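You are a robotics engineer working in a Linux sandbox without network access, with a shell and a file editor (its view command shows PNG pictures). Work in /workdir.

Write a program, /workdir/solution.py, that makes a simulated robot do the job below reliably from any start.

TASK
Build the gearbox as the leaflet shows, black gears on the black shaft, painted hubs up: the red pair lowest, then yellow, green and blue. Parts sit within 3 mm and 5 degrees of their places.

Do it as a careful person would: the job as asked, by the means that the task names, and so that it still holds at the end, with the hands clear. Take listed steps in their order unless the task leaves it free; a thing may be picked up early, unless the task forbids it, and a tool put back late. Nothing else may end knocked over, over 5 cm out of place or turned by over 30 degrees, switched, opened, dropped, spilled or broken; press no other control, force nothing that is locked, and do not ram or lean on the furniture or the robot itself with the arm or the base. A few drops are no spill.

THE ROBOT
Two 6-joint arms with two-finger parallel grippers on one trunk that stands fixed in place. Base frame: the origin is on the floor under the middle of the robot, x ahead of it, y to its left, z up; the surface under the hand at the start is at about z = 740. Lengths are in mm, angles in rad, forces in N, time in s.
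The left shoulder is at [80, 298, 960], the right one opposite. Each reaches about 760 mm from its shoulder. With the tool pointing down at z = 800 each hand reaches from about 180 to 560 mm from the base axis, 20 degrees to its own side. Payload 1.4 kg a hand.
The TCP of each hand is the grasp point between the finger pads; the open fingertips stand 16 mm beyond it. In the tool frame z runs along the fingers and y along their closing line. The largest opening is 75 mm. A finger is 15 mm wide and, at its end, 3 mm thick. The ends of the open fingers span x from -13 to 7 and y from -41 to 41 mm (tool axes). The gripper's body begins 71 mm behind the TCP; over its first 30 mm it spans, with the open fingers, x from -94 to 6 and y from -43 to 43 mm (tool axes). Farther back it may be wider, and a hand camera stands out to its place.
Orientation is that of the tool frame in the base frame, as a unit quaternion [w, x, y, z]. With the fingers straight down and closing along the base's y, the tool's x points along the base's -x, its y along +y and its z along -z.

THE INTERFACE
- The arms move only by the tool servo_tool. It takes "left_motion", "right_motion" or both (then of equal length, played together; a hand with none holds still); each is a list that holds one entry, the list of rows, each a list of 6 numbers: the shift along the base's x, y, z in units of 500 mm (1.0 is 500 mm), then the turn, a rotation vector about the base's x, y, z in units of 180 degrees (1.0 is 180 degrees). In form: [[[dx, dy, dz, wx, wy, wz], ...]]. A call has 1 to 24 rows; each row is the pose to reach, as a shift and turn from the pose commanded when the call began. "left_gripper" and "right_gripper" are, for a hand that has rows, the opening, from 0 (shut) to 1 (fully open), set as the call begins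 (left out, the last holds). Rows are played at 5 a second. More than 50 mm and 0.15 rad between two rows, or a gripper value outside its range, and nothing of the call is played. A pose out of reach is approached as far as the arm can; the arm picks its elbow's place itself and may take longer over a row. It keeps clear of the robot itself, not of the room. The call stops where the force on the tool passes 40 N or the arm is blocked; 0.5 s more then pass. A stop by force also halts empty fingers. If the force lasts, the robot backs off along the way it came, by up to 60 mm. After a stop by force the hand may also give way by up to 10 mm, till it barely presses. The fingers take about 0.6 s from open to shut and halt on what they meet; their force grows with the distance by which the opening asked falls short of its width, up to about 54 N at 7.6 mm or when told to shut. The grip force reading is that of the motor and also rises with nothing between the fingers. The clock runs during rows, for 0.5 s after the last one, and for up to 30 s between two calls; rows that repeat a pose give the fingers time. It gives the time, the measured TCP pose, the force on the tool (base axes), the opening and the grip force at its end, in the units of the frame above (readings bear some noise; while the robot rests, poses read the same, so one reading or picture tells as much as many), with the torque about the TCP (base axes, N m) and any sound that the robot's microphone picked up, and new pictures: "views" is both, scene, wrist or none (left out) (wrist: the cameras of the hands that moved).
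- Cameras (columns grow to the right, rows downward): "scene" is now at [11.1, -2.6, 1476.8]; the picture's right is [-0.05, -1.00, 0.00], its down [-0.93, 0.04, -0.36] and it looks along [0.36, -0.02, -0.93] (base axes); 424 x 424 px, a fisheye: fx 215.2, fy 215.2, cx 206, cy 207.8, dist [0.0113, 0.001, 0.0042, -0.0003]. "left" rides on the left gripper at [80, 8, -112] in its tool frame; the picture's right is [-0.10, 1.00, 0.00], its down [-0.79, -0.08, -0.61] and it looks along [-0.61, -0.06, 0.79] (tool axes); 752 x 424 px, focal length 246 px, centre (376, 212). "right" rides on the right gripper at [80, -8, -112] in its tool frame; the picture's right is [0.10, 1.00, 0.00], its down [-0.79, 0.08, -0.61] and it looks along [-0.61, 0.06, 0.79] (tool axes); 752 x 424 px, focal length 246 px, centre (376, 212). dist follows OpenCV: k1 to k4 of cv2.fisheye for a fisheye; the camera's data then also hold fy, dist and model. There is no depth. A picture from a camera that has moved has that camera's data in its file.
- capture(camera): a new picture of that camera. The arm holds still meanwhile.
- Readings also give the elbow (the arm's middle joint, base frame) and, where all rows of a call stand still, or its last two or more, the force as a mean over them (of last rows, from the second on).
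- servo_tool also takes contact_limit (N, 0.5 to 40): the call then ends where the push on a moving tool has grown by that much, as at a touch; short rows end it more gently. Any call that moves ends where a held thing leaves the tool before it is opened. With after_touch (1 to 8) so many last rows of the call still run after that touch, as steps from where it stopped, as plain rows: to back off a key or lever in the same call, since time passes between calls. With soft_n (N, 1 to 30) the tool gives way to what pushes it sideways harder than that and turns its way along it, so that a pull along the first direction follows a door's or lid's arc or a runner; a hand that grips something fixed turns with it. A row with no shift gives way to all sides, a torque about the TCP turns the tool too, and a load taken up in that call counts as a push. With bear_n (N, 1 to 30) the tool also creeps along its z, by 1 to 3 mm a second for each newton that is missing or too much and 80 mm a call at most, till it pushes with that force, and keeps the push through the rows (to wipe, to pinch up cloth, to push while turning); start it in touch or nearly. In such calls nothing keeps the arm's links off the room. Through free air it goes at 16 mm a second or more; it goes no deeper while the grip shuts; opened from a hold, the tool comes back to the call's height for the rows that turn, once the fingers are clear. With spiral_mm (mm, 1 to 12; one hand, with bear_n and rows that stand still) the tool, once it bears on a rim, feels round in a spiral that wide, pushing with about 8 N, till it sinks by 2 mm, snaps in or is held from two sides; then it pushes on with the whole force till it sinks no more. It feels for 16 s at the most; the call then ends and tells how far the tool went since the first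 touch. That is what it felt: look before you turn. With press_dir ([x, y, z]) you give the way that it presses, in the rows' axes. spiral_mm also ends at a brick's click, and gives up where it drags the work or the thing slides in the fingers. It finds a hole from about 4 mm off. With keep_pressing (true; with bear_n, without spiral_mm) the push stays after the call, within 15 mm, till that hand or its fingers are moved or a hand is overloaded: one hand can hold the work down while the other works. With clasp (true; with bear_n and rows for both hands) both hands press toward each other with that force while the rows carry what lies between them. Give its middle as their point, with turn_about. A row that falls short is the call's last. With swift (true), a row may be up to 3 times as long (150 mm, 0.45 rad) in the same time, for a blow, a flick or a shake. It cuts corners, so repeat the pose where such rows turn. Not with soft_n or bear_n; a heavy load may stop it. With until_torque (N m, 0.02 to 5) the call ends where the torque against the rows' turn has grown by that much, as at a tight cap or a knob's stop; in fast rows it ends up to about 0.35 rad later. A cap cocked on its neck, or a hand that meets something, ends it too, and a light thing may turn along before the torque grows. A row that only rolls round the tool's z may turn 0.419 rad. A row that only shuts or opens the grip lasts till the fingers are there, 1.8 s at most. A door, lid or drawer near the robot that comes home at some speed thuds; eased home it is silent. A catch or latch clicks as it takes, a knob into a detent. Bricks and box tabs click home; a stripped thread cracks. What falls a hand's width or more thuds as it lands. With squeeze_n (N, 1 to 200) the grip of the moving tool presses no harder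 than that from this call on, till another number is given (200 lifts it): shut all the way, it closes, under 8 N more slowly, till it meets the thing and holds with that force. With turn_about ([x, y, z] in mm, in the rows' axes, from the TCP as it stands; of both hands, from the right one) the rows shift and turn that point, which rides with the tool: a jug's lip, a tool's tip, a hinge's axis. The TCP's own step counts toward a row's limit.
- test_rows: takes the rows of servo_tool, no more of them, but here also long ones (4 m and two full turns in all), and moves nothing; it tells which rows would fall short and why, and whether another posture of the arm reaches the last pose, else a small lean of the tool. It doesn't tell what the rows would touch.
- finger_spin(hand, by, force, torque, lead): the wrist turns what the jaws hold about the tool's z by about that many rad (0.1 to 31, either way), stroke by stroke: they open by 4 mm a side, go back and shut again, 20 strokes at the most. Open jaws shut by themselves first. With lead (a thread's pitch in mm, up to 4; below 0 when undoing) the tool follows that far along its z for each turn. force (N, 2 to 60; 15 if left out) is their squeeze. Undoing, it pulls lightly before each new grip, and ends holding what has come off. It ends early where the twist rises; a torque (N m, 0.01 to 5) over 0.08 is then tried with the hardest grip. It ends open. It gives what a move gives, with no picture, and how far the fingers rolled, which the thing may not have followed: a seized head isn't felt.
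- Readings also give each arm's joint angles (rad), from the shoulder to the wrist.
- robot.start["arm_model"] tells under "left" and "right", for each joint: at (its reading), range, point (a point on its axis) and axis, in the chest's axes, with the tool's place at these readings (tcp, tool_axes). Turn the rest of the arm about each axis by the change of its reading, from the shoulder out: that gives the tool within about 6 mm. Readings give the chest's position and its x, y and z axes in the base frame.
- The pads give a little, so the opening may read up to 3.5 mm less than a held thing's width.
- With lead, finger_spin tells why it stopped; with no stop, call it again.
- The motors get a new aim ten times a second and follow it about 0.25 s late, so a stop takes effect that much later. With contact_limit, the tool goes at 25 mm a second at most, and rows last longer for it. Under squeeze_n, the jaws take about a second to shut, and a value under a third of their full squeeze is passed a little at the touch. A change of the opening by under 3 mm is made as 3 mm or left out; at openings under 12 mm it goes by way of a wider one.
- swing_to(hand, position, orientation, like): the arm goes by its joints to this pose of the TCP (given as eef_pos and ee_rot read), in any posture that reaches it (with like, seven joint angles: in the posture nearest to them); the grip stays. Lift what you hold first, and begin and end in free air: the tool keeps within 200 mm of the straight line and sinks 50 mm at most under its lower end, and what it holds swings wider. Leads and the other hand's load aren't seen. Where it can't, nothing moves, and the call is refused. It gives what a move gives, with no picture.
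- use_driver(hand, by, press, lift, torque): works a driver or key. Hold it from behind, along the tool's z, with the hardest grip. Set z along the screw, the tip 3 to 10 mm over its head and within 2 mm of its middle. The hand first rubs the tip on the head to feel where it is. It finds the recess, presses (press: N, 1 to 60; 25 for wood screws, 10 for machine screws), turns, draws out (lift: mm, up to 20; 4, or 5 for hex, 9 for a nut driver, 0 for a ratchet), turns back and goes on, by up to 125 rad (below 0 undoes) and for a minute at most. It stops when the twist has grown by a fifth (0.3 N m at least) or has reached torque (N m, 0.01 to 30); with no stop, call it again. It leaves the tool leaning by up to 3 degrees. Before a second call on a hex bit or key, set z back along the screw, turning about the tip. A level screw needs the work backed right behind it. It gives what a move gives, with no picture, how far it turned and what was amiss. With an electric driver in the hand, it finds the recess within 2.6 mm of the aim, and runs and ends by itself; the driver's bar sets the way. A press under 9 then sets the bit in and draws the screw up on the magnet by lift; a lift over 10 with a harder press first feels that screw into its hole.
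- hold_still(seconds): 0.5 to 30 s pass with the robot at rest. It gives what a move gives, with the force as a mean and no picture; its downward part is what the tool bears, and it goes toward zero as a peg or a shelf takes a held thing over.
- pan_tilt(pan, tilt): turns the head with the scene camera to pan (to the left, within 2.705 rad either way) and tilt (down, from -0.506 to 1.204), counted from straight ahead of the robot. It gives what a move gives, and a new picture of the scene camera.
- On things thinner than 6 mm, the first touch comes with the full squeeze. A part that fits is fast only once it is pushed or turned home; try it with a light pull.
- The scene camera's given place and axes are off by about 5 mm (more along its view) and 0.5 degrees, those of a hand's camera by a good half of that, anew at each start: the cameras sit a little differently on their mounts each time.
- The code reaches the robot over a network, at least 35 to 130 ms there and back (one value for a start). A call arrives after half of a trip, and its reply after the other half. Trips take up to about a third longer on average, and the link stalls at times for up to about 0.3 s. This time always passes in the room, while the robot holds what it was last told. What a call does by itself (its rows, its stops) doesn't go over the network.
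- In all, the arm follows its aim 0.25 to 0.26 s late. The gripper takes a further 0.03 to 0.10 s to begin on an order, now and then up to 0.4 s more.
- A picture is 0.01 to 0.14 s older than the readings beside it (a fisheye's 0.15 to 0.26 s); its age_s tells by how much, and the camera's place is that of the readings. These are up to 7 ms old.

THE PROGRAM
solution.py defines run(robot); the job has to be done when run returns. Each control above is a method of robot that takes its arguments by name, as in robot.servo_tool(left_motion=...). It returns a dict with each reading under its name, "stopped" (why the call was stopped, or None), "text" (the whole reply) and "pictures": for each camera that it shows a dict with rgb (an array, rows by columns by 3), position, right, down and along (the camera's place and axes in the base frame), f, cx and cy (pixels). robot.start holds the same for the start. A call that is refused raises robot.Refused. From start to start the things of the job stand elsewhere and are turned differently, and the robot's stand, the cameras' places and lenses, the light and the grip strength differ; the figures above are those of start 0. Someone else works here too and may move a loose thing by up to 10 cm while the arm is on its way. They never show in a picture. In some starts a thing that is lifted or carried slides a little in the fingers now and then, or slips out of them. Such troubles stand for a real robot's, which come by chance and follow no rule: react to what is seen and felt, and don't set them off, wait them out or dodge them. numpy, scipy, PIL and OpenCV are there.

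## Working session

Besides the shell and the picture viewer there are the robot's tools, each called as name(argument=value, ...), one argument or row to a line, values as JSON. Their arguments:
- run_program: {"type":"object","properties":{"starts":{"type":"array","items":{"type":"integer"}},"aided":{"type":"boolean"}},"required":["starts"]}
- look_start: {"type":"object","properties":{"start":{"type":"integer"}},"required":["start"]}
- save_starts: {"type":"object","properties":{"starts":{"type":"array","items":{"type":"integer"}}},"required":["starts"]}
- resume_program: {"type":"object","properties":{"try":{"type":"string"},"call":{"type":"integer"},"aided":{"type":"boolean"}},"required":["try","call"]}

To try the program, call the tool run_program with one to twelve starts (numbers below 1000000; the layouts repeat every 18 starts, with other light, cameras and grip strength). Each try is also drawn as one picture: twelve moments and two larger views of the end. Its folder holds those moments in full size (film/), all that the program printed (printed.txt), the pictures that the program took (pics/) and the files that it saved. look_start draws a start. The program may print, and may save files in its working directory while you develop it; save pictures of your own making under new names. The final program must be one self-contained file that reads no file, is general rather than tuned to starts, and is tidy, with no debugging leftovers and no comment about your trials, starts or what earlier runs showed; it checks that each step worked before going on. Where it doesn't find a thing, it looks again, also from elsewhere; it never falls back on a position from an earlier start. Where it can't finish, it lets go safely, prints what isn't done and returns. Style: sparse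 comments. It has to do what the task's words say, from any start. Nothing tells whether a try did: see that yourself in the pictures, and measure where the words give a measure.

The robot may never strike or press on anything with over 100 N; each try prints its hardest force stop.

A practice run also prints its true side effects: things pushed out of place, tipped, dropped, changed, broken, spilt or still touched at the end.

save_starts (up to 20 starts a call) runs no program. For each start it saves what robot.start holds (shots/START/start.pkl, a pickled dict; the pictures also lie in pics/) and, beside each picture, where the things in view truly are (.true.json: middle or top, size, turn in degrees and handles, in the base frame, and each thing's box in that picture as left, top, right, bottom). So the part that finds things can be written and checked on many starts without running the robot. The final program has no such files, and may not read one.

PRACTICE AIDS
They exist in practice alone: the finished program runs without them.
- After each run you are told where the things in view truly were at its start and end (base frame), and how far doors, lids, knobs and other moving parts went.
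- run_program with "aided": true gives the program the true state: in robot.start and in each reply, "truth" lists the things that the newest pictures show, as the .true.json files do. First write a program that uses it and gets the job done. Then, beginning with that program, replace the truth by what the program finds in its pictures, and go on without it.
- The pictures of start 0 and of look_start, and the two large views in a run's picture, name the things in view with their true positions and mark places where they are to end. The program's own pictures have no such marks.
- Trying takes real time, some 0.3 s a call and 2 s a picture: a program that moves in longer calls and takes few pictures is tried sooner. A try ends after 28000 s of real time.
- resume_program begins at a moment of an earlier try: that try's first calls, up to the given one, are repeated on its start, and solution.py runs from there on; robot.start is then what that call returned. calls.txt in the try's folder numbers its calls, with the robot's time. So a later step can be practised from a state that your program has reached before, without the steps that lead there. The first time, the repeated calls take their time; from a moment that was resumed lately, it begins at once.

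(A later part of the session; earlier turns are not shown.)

```bash
cd /workdir; cat dev/job.py
```

```text
import numpy as np
from kin import *
from vision import *
from arm import *
from parts import *
from detect import *
from plan import *
from harness import STATE  # DBG

SHAFT_FOOT, BEARING_FOOT, DRUM_FOOT, DOWEL_FOOT = 14.0, 24.0, 14.3, 81.0
BEARING_TOP = BEARING_FOOT + BEARING.height
# Parts that come in holders; each is taken to be there only if it shows there.
HOLDERS = [(MAIN_SHAFT, pose([HOLDER_X, HOLDER_Y, 0])), (OUTPUT_SHAFT, pose([HOLDER_X, -HOLDER_Y, 0])), (WASHER, pose([HOLDER_X, PEG_Y, 8])),
           (WASHER, pose([HOLDER_X, -PEG_Y, 8])), (PLATE, pose([-60, 330, 9], about(UP, np.pi / 2)))]
PARKED = np.array([-0.55, 0.1, 1.75, 1.35, 1.57, 0.0])
# The direction, in the tool frame, of the strip that a hand's camera sees below the fingers.
SIGHT = unit([-0.28, 0, 0.96])
LOOKOUTS = [(-140, 120, -0.3), (-140, 350, 0.3), (80, 360, -0.3), (80, 150, 0.35)]


class Step:
    """One part's place: where its foot ends, at what height it engages, and how far it may slide down by itself."""

    def __init__(self, kind, x, y, z, entry, slide=0.0, onto=None):
        self.kind, self.at, self.depth, self.slide, self.onto = kind, pose([x, y, z]), entry - z, slide, onto
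        self.part = None

    def places(self):
        """The poses at which the part may be let go, and their costs."""
        lifts = np.array([h for h in (0, 2, 4, 7, 12, 20, 30, 42) if h <= self.slide], float)
        return shifted(self.at @ self.kind.spins, lifts[:, None, None] * UP).reshape(-1, 4, 4), np.repeat(0.03 * lifts, len(self.kind.spins))


def leaflet_steps():
    steps = [Step(BEARING, 0, s * SEAT_Y, BEARING_FOOT, SEAT_TOP, 2.5) for s in (1, -1)]
    shafts = [Step(kind, 0, s * SEAT_Y, SHAFT_FOOT, BEARING_TOP) for kind, s in ((MAIN_SHAFT, 1), (OUTPUT_SHAFT, -1))]
    steps += shafts
    for level, pair in enumerate([*zip(BLACK_GEARS, SILVER_GEARS), (WASHER, WASHER)]):
        z = BEARING_TOP + 13 * level
        for kind, shaft_step in zip(pair, shafts):
            top = SHAFT_FOOT + shaft_step.kind.height
            steps.append(Step(kind, *shaft_step.at[:2, 3], z, top, max(top - z - 16, 6), shaft_step))
    steps.append(Step(DRUM, BOSS_X, 0, DRUM_FOOT, BOSS_TOP))
    steps += [Step(DOWEL, 0, s * PILLAR_Y, DOWEL_FOOT, PILLAR_TOP, 2) for s in (1, -1)]
    return steps + [Step(PLATE, 0, 0, PILLAR_TOP, SHAFT_FOOT + MAIN_SHAFT.height)]


class Failed(Exception):
    """A move did not work; the job looks again and retries."""


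def must(stopped):
    if stopped:
        raise Failed(f'the arm was stopped ({stopped})')


class Cell:
    """The arms, what is known to lie around them, and safe ways to move and look."""

    def __init__(self, robot):
        self.robot = robot
        self.arms = [Arm(robot, name, robot.start) for name in SIDE]
        self.parts, self.leaflet = [], pose([165, -55, TABLE])
        self.held, self.holder, self.in_hand = None, None, np.eye(4)

    def solids(self, but=None):
        return fixture_solids() + [s for part in self.parts if part is not but for s in part.solids()]

    def around(self, but):
        return np.concatenate([fixture_posts(), *[part.posts() for part in self.parts if part is not but]]), self.leaflet

    def finder(self, views, but=None):
        hulls = [hull for part in self.parts if part is not but for hull in part_hulls(part)]
        return Finder(views, [*fixture_hulls(), leaflet_hull(self.leaflet), *hulls], self.solids(but))

    def look(self, arm):
        if arm.name not in arm.reply.get('pictures', {}):
            arm.grip(None, 1, views='wrist')
        if self.held:
            self.held.at = self.holder.hand() @ self.in_hand
        view = arm.make_view(arm.reply['pictures'][arm.name], self.solids())
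        keep_view(view)  # DBG
        return view

    def carried_points(self, arm):
        points = hand_points(arm.width)
        return np.r_[points, carry(self.in_hand, self.held.outline())] if self.held and arm is self.holder else points

    def aloft(self, arm, hand):
        """The pose above this one at which the hand and its load clear everything."""
        low = carry(hand, self.carried_points(arm))[:, 2].min()
        return arm.within_reach(shifted(hand, UP * max(SAFE_HEIGHT - low, 0)))

    def rise(self, arm):
        above = self.aloft(arm, arm.hand())
        if above[2, 3] > arm.hand()[2, 3] + 4:
            must(arm.line(above, rest=0))

    def sweep(self, arm, q, **options):
        path, points = np.linspace(arm.q, q, 25)[1:], self.carried_points(arm)
        for _ in range(40):
            x = carry(arm.hand(path), points)
            low = (x[..., 2].min(1) < SAFE_HEIGHT - 6) | (ground_gap(x, self.leaflet).min(1) < 20)
            if not low[:-1].any():
                break
            path[:-1, 1] -= 0.01 * low[:-1]
        must(arm.follow(path, step=36, **options))

    def park(self, arm):
        if np.abs(arm.q - PARKED).max() > 0.1:
            self.rise(arm)
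            self.sweep(arm, PARKED, rest=0)

    def swing(self, arm, hand, **options):
        """Rises clear of everything and goes by the joints to a pose that is clear too."""
        self.park(self.arms[arm is self.arms[0]])
        self.rise(arm)
        arm.anchor()
        self.sweep(arm, arm.joints(hand), **options)

    def travel(self, arm, hand, **options):
        above = self.aloft(arm, hand)
        if above[2, 3] < hand[2, 3] + 4:
            self.swing(arm, above, **options)
        else:
            self.swing(arm, above, rest=0)
            must(arm.line(arm.within_reach(hand), **options))

    def view_pose(self, arm, point, turn, distance):
        """A hand pose, clear of everything, from which the camera sees this point."""
        to = carry(arm.board, np.array([point], float))[0] - [60, 300 * arm.side, 0]
        turns = inverse(arm.board)[:3, :3] @ tool_rot(np.arctan2(to[1], to[0]) + turn, np.radians(np.arange(-10, 60, 5)))
        hands = pose(point - turns @ (distance * SIGHT + arm.mount[:3, 3]), turns)
        return self.aloft(arm, hands[np.argmax(np.minimum(arm.room(hands), 0.13))])

    def look_at(self, arm, point, turn):
        self.swing(arm, self.view_pose(arm, point, turn, 280), views='wrist', opening=FULL_OPENING)
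        return self.look(arm)

    def look_around(self, point):
        arm = self.arms[int(carry(self.arms[0].board, point[None])[0, 1] < 0)]
        return [self.look_at(arm, point + LEFT * arm.side * y, -0.003 * arm.side * y) for y in (-90, 10, 110)]

    def survey(self, arm, shift=0):
        return [self.look_at(arm, [x + shift, arm.side * (y + shift), 0], arm.side * turn * (-1 if shift else 1)) for x, y, turn in LOOKOUTS]

    def find_board(self):
        for arm in self.arms:
            must(arm.follow(np.linspace(arm.q, PARKED, 10)[1:], opening=FULL_OPENING, rest=0))
        for pan in (0.0, 0.3, -0.3):
            board, quality = find_board(self.robot.pan_tilt(pan=pan, tilt=1.0)['pictures']['scene'])
            if quality > 0.5:
                for arm in self.arms:
                    arm.board = board
                return
        raise Failed('the board is not in sight')

    def calibrate(self, arm):
        shots, views = [], []
        for turn, distance in ((0.3 * arm.side, 330), (-0.4 * arm.side, 300)):
            self.swing(arm, self.view_pose(arm, [0, 0, 20], turn, distance), views='wrist')
            shots.append(arm.reply)
        share = arm.fit_mount([(reply['pictures'][arm.name], reply[arm.name + '_gripper_width']) for reply in shots])
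        log('mount', share, arm.mount[:3, 3])  # DBG
        for reply in shots:
            arm.read(reply)
            views.append(self.look(arm))
        return views


class Job(Cell):
    def __init__(self, robot):
        super().__init__(robot)
        self.steps, self.decoys = leaflet_steps(), []
        self.random, self.mishaps = np.random.default_rng(0), 0

    def missing(self):
        kinds = [step.kind for step in self.steps]
        for part in self.parts:
            kinds.remove(part.kind)
        return kinds

    def allowed(self, x):
        ok = (x[..., 0] > ZONE[0]) & (x[..., 0] < ZONE[1]) & (np.abs(x[..., 1]) < ZONE[2])
        for spot in self.decoys:
            ok &= np.linalg.norm(x[..., :2] - spot[:2], axis=-1) > 8
        return ok

    def take_stock(self):
        self.find_board()
        views = [view for arm in self.arms[::-1] for view in self.calibrate(arm) + self.survey(arm)]
        self.leaflet = Finder(views, fixture_hulls()).leaflet()
        finder = self.finder(views)
        self.parts = [Part(kind, at, 0.4) for kind, at in HOLDERS if finder.polish(kind, at, 0.4)[0] > 0.15]
        self.parts += self.finder(views).find(self.missing(), self.allowed, 0.1)

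    def review(self, views, least):
        """Drops the loose parts that new views no longer show, and finds those that are missing."""
        for part in [part for part in self.parts if not part.fitted]:
            finder = self.finder(views, part)
            if finder.score(part.kind, part.at[None])[1][0] > 0.8 and finder.polish(part.kind, part.at, part.vague)[0] < 0:
                log('gone', part.kind.name, part.centre)  # DBG
                self.parts.remove(part)
        self.parts += self.finder(views).find(self.missing(), self.allowed, least)

    def seek(self, kind, near=None):
        """Looks for a missing part: first where it was last, then everywhere, then everywhere from other sides."""
        views = [] if near is None else self.look_around(near * [1, 1, 0])
        for least, shift in ((0.3, None), (0.18, 0), (0.08, 35)):
            if shift is not None:
                views = views[-8:] + [view for arm in self.arms for view in self.survey(arm, shift)]
            if views:
                self.review(views, least)
            if kind not in self.missing():
                return True
        return False

    def study(self, part):
        """Finds a loose part anew in views of its own, all round the place where it was thought to be."""
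        kind, centre = part.kind, part.centre
        finder = self.finder(self.look_around(centre), part)
        merit, share, at = finder.polish(kind, part.at, part.vague)
        log('   believed', merit, share, Part(kind, at).centre, Part(kind, at).tilt)  # DBG
        if merit < 0.7 and (share < 0.6 or merit < 0.2):
            other = finder.search(kind, lambda x: self.allowed(x) & (np.linalg.norm(x[..., :2] - centre[:2], axis=-1) < 125), centre[:2])
            log('   search', other[0], Part(kind, other[1]).centre, Part(kind, other[1]).tilt, *STATE['families'])  # DBG
            if other[0] > merit + (0.25 if part.vague < 1 else -0.1):
                (merit, at), part.vague = other, 2.5
        part.at, part.studied, part.doubted = at, True, False
        truth_of(part, 'studied')  # DBG
        if merit < 0.1:
            self.parts.remove(part)
            self.decoys.append(centre)
            raise Failed(f'the {kind.name} is not where it was seen')

    def sight(self, part, view):
        """Refines a loose part's pose in a close view; it fails if the part does not show there."""
        finder = self.finder([view], part)
        merit, share, at = finder.polish(part.kind, part.at, part.vague)
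        log('   sight', merit, 'share', share, 'seen', finder.score(part.kind, at[None])[1][0], Part(part.kind, at).centre - part.centre)  # DBG
        if share < 0.58 and merit < (-0.35 if part.studied else 0.2) and finder.score(part.kind, at[None])[1][0] > 0.15:
            raise Failed(f'the {part.kind.name} has moved')
        if share > 0.58 or merit > 0.2:
            part.at = at

    def pick(self, part, move):
        arm, part.at, part.doubted = move.arm, move.start, True
        self.swing(arm, self.aloft(arm, part.at @ move.tool), views='wrist', opening=open_to(move.width))
        self.sight(part, self.look(arm))
        must(arm.line(arm.within_reach(shifted(part.at @ move.tool, UP * 35)), views='wrist'))
        self.sight(part, self.look(arm))
        goal = part.at @ move.tool
        if part.kind is WASHER and part.at[2, 3] < ground_level(part.centre[None])[0] + 2:
            goal = shifted(goal, -UP * (1 + ground_gap(carry(goal, hand_points(arm.width)), self.leaflet).min()))
        back = unit(UP - goal[:3, 1] * goal[2, 1])
        must(arm.line(shifted(goal, back * 12), step=12))
        if not arm.settle(goal, PAD, 1.0, back * 9):
            raise Failed(f'the fingers did not get round the {part.kind.name}')
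        arm.grip(0, 6)
        log('gripped', arm.width, move.width, pose_gap(arm.hand(), goal)[:3])  # DBG
        truth_of(part, 'at grip')  # DBG
        if abs(arm.width - move.width + 1) > 4:
            arm.grip(open_to(move.width))
            raise Failed(f'the fingers missed the {part.kind.name}')
        self.held, self.holder, self.in_hand = part, arm, inverse(arm.hand()) @ part.at
        part.vague, part.studied = 5.0 if part.tilt > 60 else part.vague if part.kind.long else 2.5, False
        self.in_hand[1, 3] -= (self.in_hand @ move.tool @ np.r_[PAD, 1])[1]
        must(arm.line(shifted(arm.hand(), back * 25), step=8, rest=0))

    def held_pose(self):
        return self.holder.hand() @ self.in_hand

    def measure_held(self, view):
        """Finds how the part really sits in the fingers: how far it has slid down, then the rest."""
        part, solids, tries = self.held, self.solids(self.held), []
        slides = np.arange(-8 if part.vague > 3 else -1.5, 16.1, 0.5)
        for swivel in (0, -0.08, 0.08, -0.16, 0.16, -0.24, 0.24) if part.kind is PLATE else (0,):
            part.at = view.hand @ pose(PAD, about(LEFT, swivel)) @ pose(-PAD) @ self.in_hand
            scores = slide_scores(part, view, slides, solids) + 0.08 * np.exp(-0.5 * slides ** 2) * (swivel == 0) - 0.004 * slides
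            tries.append((scores.max(), shifted(part.at, -UP * slides[scores.argmax()])))
        rough, expected = max(tries, key=lambda t: t[0])[1], view.hand @ self.in_hand
        slid = np.linalg.norm(pose_gap(rough, expected) / [3, 3, 2.5, 0.05, 0.05, 0.05]) > 1
        part.at = rough = rough if slid else expected
        closing, depth = view.hand[:3, 1], min(part.vague, 1.2 if slid or part.kind.long else 2.5)
        axes = np.kron(np.eye(2), np.c_[unit(np.cross(closing, rough[:3, 2])), closing, rough[:3, 2]])
        spread = doubt([depth, 0.5, 2 if part.vague > 3 else 0.8], [1, 0.2, 0.01] if part.kind.long else [1, 1.5, 1])
        share = fit_part(part, [view], axes @ spread @ axes.T, solids, (4, 3, 2, 1.5), held=True)
        log('in hand', max(t[0] for t in tries), 'tilt', part.tilt, 'slid', (view.hand @ self.in_hand)[2, 3] - rough[2, 3], 'share', share, pose_gap(part.at, rough)[:3], np.degrees(pose_gap(part.at, rough)[3:]))  # DBG
        part.at = part.at if share > 0.3 else rough
        self.in_hand, part.vague = inverse(view.hand) @ part.at, min(part.vague, 2.5)
        truth_of(part, 'in hand')  # DBG

    def best_place(self, places, extra, rise=25):
        arm = self.holder
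        cost, hands = best_hands(arm, places, extra, inverse(self.in_hand)[None], np.array([arm.width + 6]), self.around(self.held), rise)
        return cost[0], hands[0] @ self.in_hand

    def let_go(self, **options):
        arm, self.held = self.holder, None
        arm.grip(arm.width + 8)
        must(arm.line(arm.within_reach(shifted(arm.hand(), UP * 45)), step=12, **options))

    def set_down(self, end, rest):
        arm, part = self.holder, self.held
        self.travel(arm, shifted(end, UP * 25) @ inverse(self.in_hand), views='wrist')
        view = self.look(arm)
        if rest[2, 2] > 0.9:
            self.measure_held(view)
        arm.line(shifted(end, UP * 6) @ inverse(self.in_hand), step=10)
        arm.line(shifted(end, -UP * 2) @ inverse(self.in_hand), step=3, free=False, contact_limit=10)
        log('set down', self.held_pose()[:3, 3], end[:3, 3])  # DBG
        part.at, part.vague, part.doubted = rest, 2.5, min(rest[2, 2], end[2, 2]) < 0.99
        self.let_go(rest=0)

    def put_aside(self):
        """Sets the held part down at a free spot, in whatever way the grasp allows."""
        part, posts = self.held, self.around(self.held)[0]
        ways = []
        for rest, slanting in stations(part.kind, self.holder.board, posts, part.kind is PLATE):
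            places = np.r_[rest, slanting]
            cost, end = self.best_place(places, falls(places) + 2 - 2 * abs(rest[0, 2, 2]))
            ways.append((cost, end if np.isfinite(cost) else rest[0], rest[0]))
        cost, end, rest = min(ways, key=lambda way: way[0])
        if not np.isfinite(cost):
            end = pose(rest[:3, 3], self.held_pose()[:3, :3])
            end[2, 3] -= carry(end @ inverse(self.in_hand), self.carried_points(self.holder))[:, 2].min()
        self.set_down(end, rest)

    def insert(self, step, end, farther):
        """One try at bringing the held part into its place, aiming so much farther from the camera.

        Tells whether it is in far enough to be let go.
        """
        arm, part = self.holder, self.held
        entry = shifted(end, UP * (step.at[2, 3] + step.depth - end[2, 3]))
        self.travel(arm, shifted(entry, UP * 22) @ inverse(self.in_hand), views='wrist')
        view, planned = self.look(arm), self.in_hand
        self.measure_held(view)
        if np.linalg.norm(pose_gap(self.in_hand, planned) / [4, 4, 4, 0.12, 0.12, 0.12]) > 1:
            return False
        if step.onto:
            shaft_part = step.onto.part
            shaft_part.at = step.onto.at
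            share = fit_part(shaft_part, [view], doubt([0.5, 0.5, 0.3], [0.8, 0.8, 0.01]), self.solids(shaft_part))
            entry[:2, 3] = carry(shaft_part.at, UP[None] * shaft_part.kind.height)[0, :2]
            log('shaft top', share, entry[:2, 3])  # DBG
        entry = shifted(entry, farther * unit((entry[:3, 3] - view.eye) * [1, 1, 0]))
        tool = inverse(self.in_hand)
        if not arm.settle(shifted(entry, UP * 3) @ tool, self.in_hand[:3, 3], 0.8):
            return False
        first = shifted(entry, -UP * min(6, entry[2, 3] - end[2, 3] + 2))
        stopped = arm.line(first @ tool, step=2, free=False)
        log('entered', bool(stopped), self.held_pose()[:3, 3], arm.reply[arm.name + '_force'])  # DBG
        if self.held_pose()[2, 3] > entry[2, 3] - 2.5:
            arm.grip(None, 3, bear_n=10, spiral_mm=4, press_dir=[0, 0, -1])
            log('spiral', self.held_pose()[:3, 3], arm.reply[arm.name + '_force'])  # DBG
        if self.push_home(step, end, entry):
            return True
        must(arm.line(shifted(arm.hand(), UP * (entry[2, 3] + 15 - self.held_pose()[2, 3])), step=8, rest=0, free=False))
        return False

    def push_home(self, step, end, entry):
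        """Lowers the held part until it is in far enough; one that cannot slide on by itself, until it is felt to sit."""
        enough = end[2, 3] + 2.5 if step.onto is None else entry[2, 3] - 7
        for beyond in (4, 9, 15):
            stopped = self.holder.line(shifted(end, -UP * beyond) @ inverse(self.in_hand), step=4, free=False, contact_limit=14)
            foot = self.held_pose()[:3, 3]
            log('down', bool(stopped), foot, 'end', end[2, 3], self.holder.reply[self.holder.name + '_force'])  # DBG
            if not self.holding():
                raise Failed(f'the {step.kind.name} slipped out')
            if step.onto and np.linalg.norm(foot[:2] - end[:2, 3]) > 7:
                return False
            if foot[2] < enough and (step.slide or stopped or foot[2] > end[2, 3] - beyond + 1.5):
                break
        return foot[2] < enough

    def fit(self, step, end):
        arm, part = self.holder, self.held
        for farther in (0, 0, -2.5, 2.5, 0):
            if self.insert(step, end, farther):
                break
            cost, end = self.best_place(*step.places(), step.depth + 10)
            if not np.isfinite(cost):
                raise Failed(f'the {part.kind.name} has shifted in the fingers')
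        else:
            raise Failed(f'the {part.kind.name} did not go in')
        part.at, part.fitted, step.part = step.at, True, part
        self.let_go(views='wrist')
        self.check(step, [self.look(arm)])

    def rests_at(self, step, views):
        """How well the fitted part shows on its way in, and how far above its place."""
        part, best = step.part, (-1.0, 0.0)
        for lift in np.arange(0, step.depth + 3, 4.0):
            part.at = shifted(step.at, UP * lift)
            share = fit_part(part, views, doubt([0.7, 0.7, 2], [1, 1, 1]), self.solids(part), (3, 2, 1.5))
            best = max(best, ((share + clarity(part, views, self.solids(part))) / 2 - 0.15 * (lift > 0), part.at[2, 3] - step.at[2, 3]))
            if best[0] > 0.6:
                break
        part.at = step.at
        log('placed', *best)  # DBG
        truth_of(part, 'placed')  # DBG
        return best

    def check(self, step, views):
        """Makes sure by sight that the part sits in its place; if not, it counts as loose again."""
        part = step.part
        sure, lift = self.rests_at(step, views)
        if sure < 0.5 or lift > 2:
            sure, lift = self.rests_at(step, self.look_around(part.centre))
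        if sure > 0.35 and lift > 2.5:
            part.at, part.vague, part.fitted, step.part = shifted(step.at, UP * lift), 0.4, False, None
            part.studied, part.doubted = True, False
            raise Failed(f'the {part.kind.name} is not all the way down')
        if sure < 0.4:
            self.parts.remove(part)
            if self.seek(part.kind) or sure < 0.28:
                step.part = None
                raise Failed(f'the {part.kind.name} is not in its place')
            self.parts.append(part)

    def holding(self):
        return self.held is not None and self.holder.width > 3

    def recover(self):
        """After a failed move: finds a part that has fallen, or sets down one that is still held."""
        if self.held:
            self.holder.grip(None, 3)
        if self.holding():
            self.put_aside()
        elif self.held:
            part, near, self.held = self.held, self.held_pose()[:3, 3], None
            self.parts.remove(part)
            self.decoys = []
            self.seek(part.kind, near)

    def loose(self, kind):
        return [part for part in self.parts if part.kind is kind and not part.fitted]

    def advance(self, step):
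        """Makes one move toward finishing the step."""
        if not self.loose(step.kind) and not self.seek(step.kind):
            self.decoys = []
            raise Failed(f'no {step.kind.name} is in sight')
        for part in sorted(self.loose(step.kind), key=lambda p: np.linalg.norm(p.centre - 5 * step.at[:3, 3])):
            log('=====', step.kind.name, part.centre, part.tilt)  # DBG
            if part.doubted:
                self.study(part)
            move = plan_move(self.arms, part, step, self.around(part), lambda n: self.random.random(n) * 0.5 * max(self.mishaps - 1, 0))
            if move:
                self.pick(part, move)
                return self.fit(step, move.end) if move.rest is None else self.set_down(move.end, move.rest)
            part.doubted = True
        raise Failed(f'no {step.kind.name} can be taken')

    def build(self):
        for step in self.steps:
            self.mishaps, self.decoys = 0, []
            for _ in range(16):
                if step.part or self.mishaps > 8:
                    break
                try:
                    self.recover()
                    self.advance(step)
                except (Failed, self.robot.Refused) as trouble:
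                    log('FAILED', trouble)  # DBG
                    self.mishaps += 1
                checkpoint(self)  # DBG
            if not step.part:
                return

    def finish(self):
        for action in (lambda: self.holding() and self.put_aside(), *[lambda arm=arm: self.park(arm) for arm in self.arms]):
            try:
                action()
            except (Failed, self.robot.Refused) as trouble:
                print('While clearing up:', trouble)
        undone = [step.kind.name for step in self.steps if not step.part]
        print('Not fitted: ' + ', '.join(undone) if undone else 'The gearbox is built.')
```

```bash
cd /workdir; cat dev/plan.py dev/harness.py
```

```text
import numpy as np
from kin import *
from vision import *
from parts import *
from detect import *

SAFE_HEIGHT = 128.0


def box_points(low, high, step):
    """Points on the faces of a box."""
    grid = np.stack(np.meshgrid(*[np.linspace(a, b, int((b - a) / step) + 2) for a, b in zip(low, high)]), -1).reshape(-1, 3)
    return grid[np.any((grid == low) | (grid == high), 1)]


def hand_points(opening):
    """Points on the hand in the tool frame."""
    finger = []
    for z in (15.5, 13, 9, 4, -1, -6, -12, -19, -27, -36, -46, -55):
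        back, front, thick = (np.interp(-z, -FINGER[:, 0], FINGER[:, k]) for k in (1, 2, 3))
        finger += [[x, opening / 2 + y, z] for x in np.linspace(back, front, int((front - back) / 11) + 2) for y in (0, thick)]
    motor = [[-44 + 30 * np.cos(t), 30 * np.sin(t), z] for t in np.arange(10) * np.pi / 5 for z in (-115, -135, -155, -180, -205)]
    stalk = [[x, y, -115 - 0.15 * x] for x in range(-10, 70, 14) for y in (-12, 12)]
    return np.concatenate([finger, np.multiply(finger, [1, -1, 1]), box_points([-94, -48, -100], [10, 48, -57], 16),
                           motor, stalk, box_points([72, -24, -138], [100, 24, -106], 14)])


def fixture_posts():
    rim = np.array([[x, s * y] for s in (1, -1) for x, y in RIM[::s]])
    wall = np.concatenate([np.linspace(a, b, int(np.linalg.norm(b - a) / 6) + 1, endpoint=False) for a, b in zip(rim, rim[1:])])
    return np.array([[*foot[:2], r + 0.4, h + 0.4] for foot, _, r, h in fixture_solids()]
                    + [[0, s * SEAT_Y, 23.4, SEAT_TOP] for s in (1, -1)] + [[x, y, 3, RIM_TOP] for x, y in wall])


def gap(side, above):
    return np.where((side > 0) & (above > 0), np.hypot(side, above), np.maximum(side, above))


def ground_gap(x, leaflet):
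    """Distance of points from the table, the board, the housing's base and the leaflet."""
    out = x[..., 2] - TABLE
    for near, far, half, top in ((*BOARD, 0), BASE):
        side = np.maximum(np.maximum(near - x[..., 0], x[..., 0] - far), np.abs(x[..., 1]) - half)
        out = np.minimum(out, gap(side, x[..., 2] - top))
    x = carry(inverse(leaflet).astype(x.dtype), x)
    return np.minimum(out, gap(np.abs(x[..., 1]) - 220, 0.5 * x[..., 2] - 0.87 * x[..., 0] - 4))


def crowding(hands, opening, posts, leaflet):
    """A cost for each hand pose: zero with room all round, infinite where the hand would touch."""
    points = hand_points(opening)
    lever = np.linalg.norm(points * [1, 0, 1] - PAD, axis=1)
    x = carry(hands, points).astype(np.float32)
    ratio = (ground_gap(x, leaflet) / (1 + 0.08 * lever)).min(1)
    low, high = x.min((0, 1)) - 25, x.max((0, 1)) + 25
    posts = posts[np.all((posts[:, :2] + posts[:, 2:3] > low[:2]) & (posts[:, :2] - posts[:, 2:3] < high[:2]), 1)].astype(np.float32)
    for i in np.flatnonzero(ratio > 0.3):
        near = x[i, :, 2] < posts[:, 3].max(initial=-99) + 20
        if near.any():
            p = x[i, near, None]
            side = np.hypot(p[..., 0] - posts[:, 0], p[..., 1] - posts[:, 1]) - posts[:, 2]
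            need = (1 + 0.08 * lever[near])[:, None]
            ratio[i] = min(ratio[i], (gap(side / (need + 3), (p[..., 2] - posts[:, 3]) / need)).min())
    return np.where(ratio > 0.3, 12 * np.maximum(1 - ratio, 0) ** 2, np.inf)


def strain(arm, hands):
    """A cost for each hand pose: small in easy postures, infinite out of reach."""
    q, room = arm.joints(hands), arm.room(hands)
    awkward = 0.25 * (q[..., 4] - np.pi / 2) ** 2 + 0.08 * q[..., 5] ** 2 + 0.6 * (1 + hands[..., 2, 2])
    return np.where(room > 0, awkward + 150 * np.maximum(0.16 - room, 0) ** 2, np.inf)


def open_to(width):
    return np.minimum(width + 13, 75.0)


def best_hands(arm, places, extra, tools, openings, around, rise=25):
    """For each grasp the cheapest hand pose, and its cost, with the part at one of these places (each with an extra cost)."""
    hands = places[None] @ tools[:, None]
    cost = np.where((hands[..., 2, 2] < -0.4) & (np.abs(hands[..., 2, 1]) < 0.7), extra + 2 * hands[..., 2, 1] ** 2, np.inf)
    for height in (0, rise):
        ok = np.isfinite(cost)
        if ok.any():
            cost[ok] += strain(arm, shifted(hands[ok], UP * height)) / 2
    best, chosen, grasp = np.full(len(tools), np.inf), hands[:, 0].copy(), np.arange(len(tools))
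    for k in np.argsort(cost, 1).T:
        todo = cost[grasp, k] < best - 0.03
        for opening in np.unique(openings[todo]):
            g = np.flatnonzero(todo & (openings == opening))
            total = cost[g, k[g]] + crowding(hands[g, k[g]], opening, *around)
            g, total = g[total < best[g]], total[total < best[g]]
            best[g], chosen[g] = total, hands[g, k[g]]
    return best, chosen


def free_spots(board, posts, radius):
    """Free places on the board, ahead of each arm and between the two."""
    grid = np.stack(np.meshgrid(np.arange(BOARD[0] + radius + 14, BOARD[1] - radius - 14, 6),
                                np.arange(radius + 14 - BOARD[2], BOARD[2] - radius - 14, 6)), -1).reshape(-1, 2)
    room = np.linalg.norm(grid - np.clip(grid, [BASE[0], -BASE[2]], [BASE[1], BASE[2]]), axis=1)
    for x, y, r, _ in posts:
        room = np.minimum(room, np.linalg.norm(grid - [x, y], axis=1) - r)
    tight = 8 * np.maximum(radius + 40 - room, 0) + 1e4 * (room < radius + 8)
    ideals = carry(inverse(board), np.array([[400.0, y, 0] for y in (0, 260, -260)]))
    return [grid[np.argmin(np.linalg.norm(grid - ideal[:2], axis=1) + tight)] for ideal in ideals]


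def stations(kind, board, posts, level_only):
    """Ways to set a part down for a new grasp: its poses at rest, and slanting ones from which it falls that way."""
    turns, out = np.radians(np.arange(0, 360, 15.0)), []
    for spot in free_spots(board, posts, max(kind.radius, kind.height / 2)):
        def poses(headings, tilts):
            return resting(kind, np.array([[*spot, h + half, np.radians(-t if half else t)] for h in headings for t in tilts for half in (0, np.pi)]))

        if kind is PLATE:
            out += [(poses([h], [0])[:1], poses([h], [3])) for h in turns[::2]]
        else:
            out.append((poses(turns[:12], [0]), poses(turns, [1] if kind.long else [10, 20, 30])))
        if not level_only:
            out += [(poses([h], [90]), poses([h], [78, 102])) for h in turns[::3]]
    return out


def falls(places):
    """The cost of letting a part go at a slant."""
    return 2 * np.abs(np.sin(2 * np.arccos(np.clip(places[:, 2, 2], -1, 1))))


class Move:
    """An arm takes a part at the pose start with this grasp and brings it to end: its own place, or one on the way that it rests at."""

    def __init__(self, arm, tool, width, start, end, rest):
        self.arm, self.tool, self.width, self.start, self.end, self.rest = arm, tool, width, start, end, rest


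def plan_move(arms, part, step, around, shake):
    """The first move of the cheapest way to the part's place, or None. shake(n) varies the costs of the grasps."""
    kind = part.kind
    tools, widths, own = kind.grasps()
    own = own + shake(len(tools))

    def table(places, extra=0.0, wanted=None, openings=open_to(widths), rise=25):
        cost, hands = np.full((len(arms), len(tools)), np.inf), np.zeros((len(arms), len(tools), 4, 4))
        for k, arm in enumerate(arms):
            g = np.arange(len(tools)) if wanted is None else np.flatnonzero(wanted[k])
            if len(g):
                cost[k, g], hands[k, g] = best_hands(arm, places, extra, tools[g], openings[g], around, rise)
        return cost, hands

    def into_place(wanted):
        cost, hands = table(*step.places(), wanted, widths + 6, step.depth + 10)
        return cost + 2 * own, hands

    def set_down(rest, slanting):
        take, hands = table(rest)
        drop, others = table(slanting, falls(slanting), ~np.isfinite(take))
        return take, np.minimum(take, drop) + own + 2.5, np.where(np.isfinite(take)[..., None, None], hands, others)

    pick, grips = table(part.at @ kind.spins)
    ways = [(*into_place(np.isfinite(pick) & (kind.long or part.tilt < 8)), None)]
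    if (pick + ways[0][0]).min() > 4.5:
        options = stations(kind, arms[0].board, around[0], part.tilt < 60)
        takes, puts, ends = zip(*[set_down(*option) for option in options])
        ready = [take if kind.long or rest[0, 2, 2] > 0.9 else take + np.inf for take, (rest, _) in zip(takes, options)]
        to_go = np.min(ready + into_place(np.isfinite(ready).any(0))[0], (1, 2))
        for _ in range(2):
            to_go = np.minimum(to_go, np.min(takes + np.min(puts + to_go[:, None, None], 0), (1, 2)))
        ways += [(put + more, hands, rest[0]) for put, more, hands, (rest, _) in zip(puts, to_go, ends, options)]
    cost, hands, rest = min(ways, key=lambda way: (pick + way[0]).min())
    k, g = np.unravel_index((pick + cost).argmin(), cost.shape)
    log('plan', arms[k].name, 'cost', (pick + cost)[k, g], 'pick', pick[k, g], 'pitch', np.degrees(np.arctan2(tools[g, 0, 2], -tools[g, 2, 2])), 'width', widths[g], 'own', own[g], 'via', None if rest is None else rest[:3, 2:].T.ravel())  # DBG
    if np.isfinite((pick + cost)[k, g]):
        return Move(arms[k], tools[g], widths[g], grips[k, g] @ inverse(tools[g]), hands[k, g] @ inverse(tools[g]), rest)
    return None
"""Development only: logging, recording, checkpoints, truth."""
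import sys,os,re,glob,builtins,pickle,numpy as np,copy
np.set_printoptions(suppress=True,precision=2,linewidth=200)
STATE={'calls':0,'truth':{},'log':[],'clock':0}
def log(*a):
    if STATE.get('file') is None: STATE['file']=sys.stdout if os.environ.get('OFFLINE') else open('dbg.txt','w')
    print(re.sub(' +',' ',' '.join([f"[{STATE['calls']}]",*[f'{x:.2f}' if isinstance(x,(float,np.floating)) else str(x) for x in a]])),file=STATE['file'],flush=True)
class Recorder:
    def __init__(s,robot): s._r=robot; s.start=robot.start; s.Refused=robot.Refused; s.note(s.start,'start',{}); s.start={**s.start,'pictures':{**pickle.load(open(sorted(glob.glob('/workdir/shots/*/start.pkl'))[0],'rb'))['pictures'],**s.start.get('pictures',{})}} if s.start['clock']>1 else s.start
    def note(s,r,name,kw):
        STATE['last']=r; r={k:v for k,v in r.items() if k!='pictures'}; r['call']=STATE['calls']; STATE['log'].append((name,kw,r))
        if STATE.get('origin') is None:
            for t in r.get('truth') or []:
                if t['name']=='main shaft': STATE['origin']=np.array(t['centre'])-[105,150,49.5]
    def __getattr__(s,name):
        def call(**kw):
            r=getattr(s._r,name)(**kw); STATE['calls']+=1; s.note(r,name,kw)
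            if r.get('stopped'): log('STOPPED',r['stopped'],r['clock'])
            return r
        return call
def checkpoint(job):
    d=dict(arms=[{k:v for k,v in a.__dict__.items() if k not in('robot','reply')} for a in job.arms],leaflet=job.leaflet,in_hand=job.in_hand,held=job.parts.index(job.held) if job.held else None,holder=job.arms.index(job.holder) if job.holder else 0,calls=STATE['calls'],origin=STATE.get('origin'),
           parts=[(p.kind.name,{k:v for k,v in p.__dict__.items() if k!='kind'}) for p in job.parts],
           steps=[job.parts.index(s.part) if s.part in job.parts else None for s in job.steps])
    pickle.dump(d,open(f"cp_{STATE['calls']}.pkl",'wb')); log('checkpoint',STATE['last']['clock']); dump(job)
def restore(job,f):
    import parts as P
    d=pickle.load(open(f,'rb')); STATE['calls']=d['calls']; STATE['origin']=d.get('origin')
    for a,x in zip(job.arms,d['arms']): a.__dict__.update(x)
    K={s.kind.name:s.kind for s in job.steps}
    job.parts=[]
    for n,x in d['parts']:
        p=P.Part(K[n],None); p.__dict__.update(x); job.parts.append(p)
    job.leaflet,job.in_hand,job.holder=d['leaflet'],d['in_hand'],job.arms[d['holder']]; job.held=None if d['held'] is None else job.parts[d['held']]
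    for s,i in zip(job.steps,d['steps']): s.part=None if i is None else job.parts[i]
def dump(job):
    pickle.dump(STATE['log'],open('log.pkl','wb')); pickle.dump(STATE.setdefault('views',[]),open('views.pkl','wb'))
def keep_view(view):
    v=copy.copy(view); v.img=v.blind=v.maps=None; STATE.setdefault('views',[]).append(v)
    if v.share<.7 or np.abs(v.surprise[:3]).max()>2.5: log('view',len(STATE['views'])-1,v.arm,'share',v.share,v.surprise[:3],np.degrees(v.surprise[3:]))
def truth_of(part,what):
    for _,_,r in STATE['log'][::-1]:
        if r.get('truth') is not None: break
    T=[t for t in r.get('truth') or [] if NAMES.get(t['name'],t['name'])==part.kind.name]
    if T and STATE.get('origin') is not None:
        t=min(T,key=lambda t:np.linalg.norm(np.array(t['centre'])-STATE['origin']-part.centre))
        log('   truth',what,(np.array(t['centre'])-STATE['origin']-part.centre).round(1),[v for k,v in t.items() if 'tilt' in k or 'tip' in k])
builtins.keep_view=keep_view; builtins.truth_of=truth_of
builtins.log=log; builtins.checkpoint=checkpoint
NAMES={'main shaft':'black shaft','output shaft':'silver shaft'}
for a,b,c in zip(('smallest','small','large','largest'),('largest','large','small','smallest'),('red','yellow','green','blue')):
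    NAMES[a+' black gear']=f'black gear with the {c} hub'; NAMES[b+' silver gear']=f'silver gear with the {c} hub'
```

```bash
cd /workdir; cat dev/detect.py
```

```text
import cv2
import numpy as np
from kin import *
from vision import *
from parts import *
from harness import STATE  # DBG

# Ranges of warmth, hue and log brightness, in a picture balanced on the wooden board.
COLOURS = [('steel', (-0.1, 0.41), (-0.08, 0.08), (-1.2, 9)), ('steel', (0.04, 0.24), (-0.155, 0), (-0.9, -0.25)),
           ('black', (-0.2, 0.38), (-0.1, 0.12), (-9, -0.5)), ('black', (-0.3, 0.66), (-0.14, 0.3), (-9, -1.15)),
           ('black', (-9, 9), (-9, 9), (-9, -1.65)),
           ('red', (0.1, 9), (0.14, 9), (-0.85, 9)), ('yellow', (0.3, 9), (-9, -0.05), (-0.2, 9)),
           ('yellow', (0.6, 9), (-9, -0.07), (-0.9, 9)),
           ('green', (-0.3, 0.25), (-9, -0.3), (-0.85, 9)), ('blue', (-9, -0.1), (0, 9), (-0.7, 9)),
           ('brass', (0.6, 9), (-0.18, -0.035), (-0.8, 0.5))]
ZONE = (-225.0, 185.0, 490.0)


def ground_level(x):
    level = np.full(x.shape[:-1], TABLE)
    for near, far, half, top in ((*BOARD, 0), BASE):
        level[(x[..., 0] > near) & (x[..., 0] < far) & (np.abs(x[..., 1]) < half)] = top
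    return level


def evidence(view):
    """For each pixel and stuff, from -1 to 1, how surely it shows that stuff."""
    if view.maps is None:
        board = np.stack(np.meshgrid(np.arange(-175, 146, 8.0), np.arange(-415, 416, 8.0), 0.0), -1).reshape(-1, 3)
        wood = view.sample(view.img, view.project(board[view.shows(board) & (ground_level(board) == 0)]))
        wood = wood[wood[:, 0] > 1.25 * wood[:, 2]]
        c = view.img / np.float32(np.median(wood, 0) / [1.2, 1, 0.68] if len(wood) > 20 else 130)
        light = c.mean(-1) + np.float32(0.04)
        traits = [c @ np.float32([0.9, 0, -0.9]) / light, c @ np.float32([0.66, -1.11, 0.45]) / light, np.log(light)]
        depth = dict.fromkeys(STUFFS, -9.0)
        for name, *ranges in COLOURS:
            inside = [np.minimum(t - low, high - t) / soft for t, (low, high), soft in zip(traits, ranges, (0.035, 0.025, 0.15))]
            depth[name] = np.maximum(depth[name], np.min(inside, 0))
        for name in PAINTS:
            depth[name] = cv2.dilate(np.float32(depth[name]), np.ones((3, 1)))
        view.maps = np.stack([np.tanh(depth[name]) for name in STUFFS], -1).astype(np.float16)
    return view.maps


def solid_hull(foot, axis, radius, height):
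    return np.concatenate([circle(foot + z * axis, radius, ANY, 12, axis)[:, 0] for z in (0, height)])


def part_hulls(part):
    return [solid_hull(*solid) for solid in part.solids(-2.5)]


def leaflet_hull(foot):
    return carry(foot, np.array([[x, y, z] for x, z in ((-3, 0), (150, 265), (190, 0)) for y in (-216, 216)], float))


def fixture_hulls():
    corners = np.array([[BASE[0], -BASE[2], 0], [BASE[0], BASE[2], 0], [BASE[1], BASE[2], 0], [BASE[1], -BASE[2], 0]])
    sides = [np.r_[solid_hull(a, UP, 2, BASE[3]), solid_hull(b, UP, 2, BASE[3])] for a, b in zip(corners, np.roll(corners, 1, 0))]
    return [housing_hull(), *sides, *[solid_hull(*solid) for solid in fixture_solids() if solid[3] > 15]]


def resting(kind, x):
    """Poses of a part lowered onto the ground, from rows of x, y, heading and tilt."""
    turn = about(UP, x[:, 2]) @ about(LEFT, x[:, 3])
    m = pose(x[:, :2] @ np.eye(3)[:2] - turn @ kind.middle, turn)
    points = carry(m, np.r_[kind.skin[:, :3], Part(kind, None).outline()])
    m[:, 2, 3] += (ground_level(points) - points[..., 2]).max(1)
    return m


def tipped(kind, x):
    """Rows of x, y, heading and tilt, with the flat discs among them tipped over any edge that they overhang."""
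    x, lean = x.copy(), np.radians(np.arange(70, 3, -1.0))
    flat = np.abs(np.sin(x[:, 3])) < 1e-6
    for near, far, half, step in ((*BOARD, -TABLE), BASE):
        out = x[:, :2] - np.clip(x[:, :2], [near, -half], [far, half])
        beyond = np.linalg.norm(out, axis=1)
        overhang = (step / np.sin(lean) - kind.radius) * np.cos(lean) + 5 * np.sin(lean)
        tilt = np.interp(beyond, overhang, lean)
        rows = flat & (beyond > 0) & (beyond < kind.radius * np.cos(tilt) + 1)
        x[rows, 2], x[rows, 3] = np.arctan2(out[rows, 1], out[rows, 0]), x[rows, 3] + tilt[rows]
    return x


class Finder:
    """Scores poses of parts by the colours in some views; pixels of things already known do not count."""

    def __init__(self, views, hulls, solids=()):
        self.views, self.open, self.solids = views, [view.blind == 0 for view in views], solids
        self.random = np.random.default_rng(0)
        for view, free in zip(views, self.open):
            table = np.array([[x, y, TABLE] for x in np.linspace(-222, 400, 30) for y in np.linspace(-560, 560, 50)])
            free &= view.outline([table[(table - view.eye) @ view.axes[:, 2] > 20]]) > 0
        self.explain(hulls)

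    def explain(self, hulls):
        for view, free in zip(self.views, self.open):
            free &= view.outline(hulls, 1) == 0

    def probe(self, k, x, stuff):
        """The evidence at points x in the k-th view, and how much a square millimetre counts there."""
        view = self.views[k]
        u, v = np.moveaxis(np.rint(view.project(x)).astype(int), -1, 0)
        rows, columns = self.open[k].shape
        inside = (u >= 0) & (u < columns) & (v >= 0) & (v < rows)
        low = x[..., 2] < 0
        inside[low] &= ground_level(x[low] + (view.eye - x[low]) * x[low, 2:] / (x[low, 2:] - view.eye[2])) < 0
        u, v = u * inside, v * inside
        nearness = np.minimum(260 ** 2 / np.sum((x - view.eye) ** 2, -1), 1.3)
        return evidence(view)[v, u, stuff], nearness * (inside & self.open[k][v, u])

    def top_view(self, x, stuff):
        found, weight = np.array([self.probe(k, x, STUFFS.index(stuff)) for k in range(len(self.views))]).swapaxes(0, 1)
        return np.sum((found + 1) * weight, 0) / (2 * weight.sum(0) + 0.5)

    def leaflet(self):
        """The pose of the foot of the leaflet, which leans back behind the board."""
        paper = self.top_view(np.stack(np.meshgrid(np.arange(100, 340, 2.0), np.arange(-500, 500, 2.0), TABLE, indexing='ij'), -1)[:, :, 0], 'steel')
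        along = np.linspace(-205, 205, 24)
        marks = np.array([[x, y, 0, sign] for x, sign in ((3, 1), (-3, -1), (-8, -0.5)) for y in along]
                         + [[x, s * y, 0, sign] for s in (1, -1) for y, sign in ((206, 1), (216, -1)) for x in (3, 7)])
        x, y, turn = np.meshgrid(np.arange(165, 270, 2.0), np.arange(-200, 200, 4.0), np.radians(np.arange(-18, 19)))
        feet = pose(np.c_[x.ravel(), y.ravel(), np.full(x.size, TABLE)], about(UP, turn.ravel()))
        cells = np.clip(np.rint((carry(feet, marks[:, :3])[..., :2] - [100, -500]) / 2).astype(int), 0, np.array(paper.shape) - 1)
        return feet[np.argmax(paper[cells[..., 0], cells[..., 1]] @ marks[:, 3])]

    def score(self, kind, poses):
        """How well parts at these poses match, from -1 to 1, and how many full views' worth of them is seen."""
        samples, n = np.r_[kind.skin, kind.halo], len(kind.skin)
        x, normals = carry(poses, samples[:, :3]), samples[:, 3:6] @ np.swapaxes(poses[:, :3, :3], 1, 2)
        total, seen = np.zeros((2, len(poses)))
        for k, view in enumerate(self.views):
            rows = view.inside(poses[:, :3, 3], -40)
            if rows.any():
                found, weight = self.probe(k, x[rows], samples[:, 6].astype(int))
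                facing = np.sum(unit(view.eye - x[rows]) * normals[rows], -1)
                body = weight[:, :n] * np.maximum(facing[:, :n], 0) * kind.skin[:, 7] / (0.25 * kind.skin[:, 7].sum())
                beside = weight[:, n:] * np.maximum(0.5 - np.abs(facing[:, n:]), 0)
                spill = np.sum(np.maximum(found[:, n:], 0) * beside, 1) / (beside.sum(1) + 0.1)
                total[rows] += np.sum(found[:, :n] * body, 1) - 0.7 * spill * body.sum(1)
                seen[rows] += body.sum(1)
        return total / (seen + 0.15 + 0.05 * len(self.views)), seen

    def seeds(self, kind, allowed):
        """The places where the kind's stuffs show most."""
        cell = 2.5
        grid = np.stack(np.meshgrid(np.arange(ZONE[0], ZONE[1], cell), np.arange(-ZONE[2], ZONE[2], cell), [0.0], indexing='ij'), -1)[:, :, 0]
        grid[..., 2], ok, out = ground_level(grid), allowed(grid), []
        body = [(kind.stuff, z) for z in ((kind.radius, 0.7 * kind.height) if kind.long else (min(kind.height, 8),))]
        for stuff, z in body + [(STUFFS[int(s)], 11) for s in np.unique(kind.skin[:, 6]) if STUFFS[int(s)] != kind.stuff]:
            heat = np.zeros(ok.shape)
            heat[ok] = self.top_view(grid[ok] + UP * z, stuff)
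            heat = cv2.GaussianBlur(heat, (0, 0), min(0.5 * kind.radius, 7) / cell)
            peaks = np.argwhere((heat == cv2.dilate(heat, np.ones((9, 9)))) & (heat > 0.06))
            out += [grid[i, j, :2] for i, j in sorted(peaks, key=lambda p: -heat[tuple(p)])[:5]]
        return np.array(out).reshape(-1, 2)

    def polish(self, kind, at, vague=2.5):
        """Fits a pose to the edges. Returns a merit from colours and edges, the share of edges found, and the pose."""
        part = Part(kind, at)
        views = sorted([view for view in self.views if view.shows(part.centre[None])[0] or len(self.views) < 3],
                       key=lambda view: np.linalg.norm(view.eye - part.centre))[:4]
        spread = doubt([vague, vague, 0.3], [0.3, 0.3, vague]) if part.level else doubt([vague, vague, 0.7], [2, 2, 4])
        share = fit_part(part, views, spread, self.solids, (7, 5, 3, 2, 1.5) if vague > 1 else (3, 2, 1.5))
        if share < 0.4:
            part.at = at
        quality = self.score(kind, part.at[None])[0][0]
        return quality + 0.8 * max(share - 0.4, 0), share, part.at if kind is PLATE else aligned(part.at, at)

    def search(self, kind, allowed, hint=()):
        """The best resting pose of a part of this kind, and its merit."""
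        seeds = np.r_[self.seeds(kind, allowed), np.reshape(hint, (-1, 2))]
        if not len(seeds):
            return -1.0, None
        count, reach = 50 if kind.radius < 40 else 400, 0.15 * max(kind.height, 2 * kind.radius)

        def poses(x):
            return resting(kind, x if kind.long or kind is PLATE else tipped(kind, x))

        def slanting(x):
            return np.abs(np.sin(2 * x[:, 3])) > 1e-6

        def rarity(x):
            return 0.1 * slanting(x) + 0.15 * (kind is DOWEL) * (x[:, 4] > 1) + 2 * ~allowed(x)

        x = np.array([[*seed, 0, tilt, tilt] for seed in seeds for tilt in np.radians(kind.tilts)])
        for keep, scale in zip((4, 3, 2, 2, 1, 1, 1, 1), (1, 0.7, 0.5, 0.35, 0.25, 0.15, 0.1, 0.06)):
            spread = [reach, reach, 4 if scale == 1 else 0.7, 0, 0] + np.outer(slanting(x), [0, 0, 0, 0.3, 0])
            steps = self.random.normal(size=(len(x), count // 2 if len(x) > 20 else count, 5)) * scale * spread[:, None]
            steps[:, 0] = 0
            tries = (x[:, None] + steps).reshape(-1, 5)
            merits = (self.score(kind, poses(tries))[0] - rarity(tries)).reshape(len(x), -1)
            x, merit = tries.reshape(steps.shape)[np.arange(len(x)), merits.argmax(1)], merits.max(1)
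            order = np.argsort(-merit)
            order = order[merit[order] > merit.max() - 0.35 - scale]
            x = np.concatenate([x[order][x[order, 4] == tilt][:keep] for tilt in np.unique(x[:, 4])])
        found = [self.polish(kind, at) for at in poses(x)]
        STATE['families'] = ['%d:%.2f/%.2f' % (np.degrees(r[4]), f[0], f[1]) for r, f in zip(x, found)]  # DBG
        merit = np.array([f[0] for f in found]) - rarity(x)
        best = np.argmax(merit - 0.05 * (x[:, 4] > 1) - 0.1 * (x[:, 4] > 2))
        return merit[best], found[best][2]

    def find(self, kinds, allowed, least):
        """A part for each of these kinds that shows well enough, the surest first."""
        def candidate(kind):
            merit, at = self.search(kind, allowed)
            return merit, at, kind, None if at is None else self.score(kind, at[None])[0][0]

        out, best = [], [candidate(kind) for kind in kinds]
        while best:
            best.sort(key=lambda b: b[0] + 0.1 * np.log(b[2].skin[:, 7].sum()))
            merit, at, kind, quality = best.pop()
            if merit > least and abs(self.score(kind, at[None])[0][0] - quality) > 0.05:
                best.append(candidate(kind))
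            elif merit > least:
                out.append(Part(kind, at))
                out[-1].doubted = merit < 0.4 or out[-1].tilt > 2
                out[-1].merit = merit; log('found', kind.name, merit, out[-1].centre, out[-1].tilt)  # DBG
                self.explain(part_hulls(out[-1]))
        return out
```

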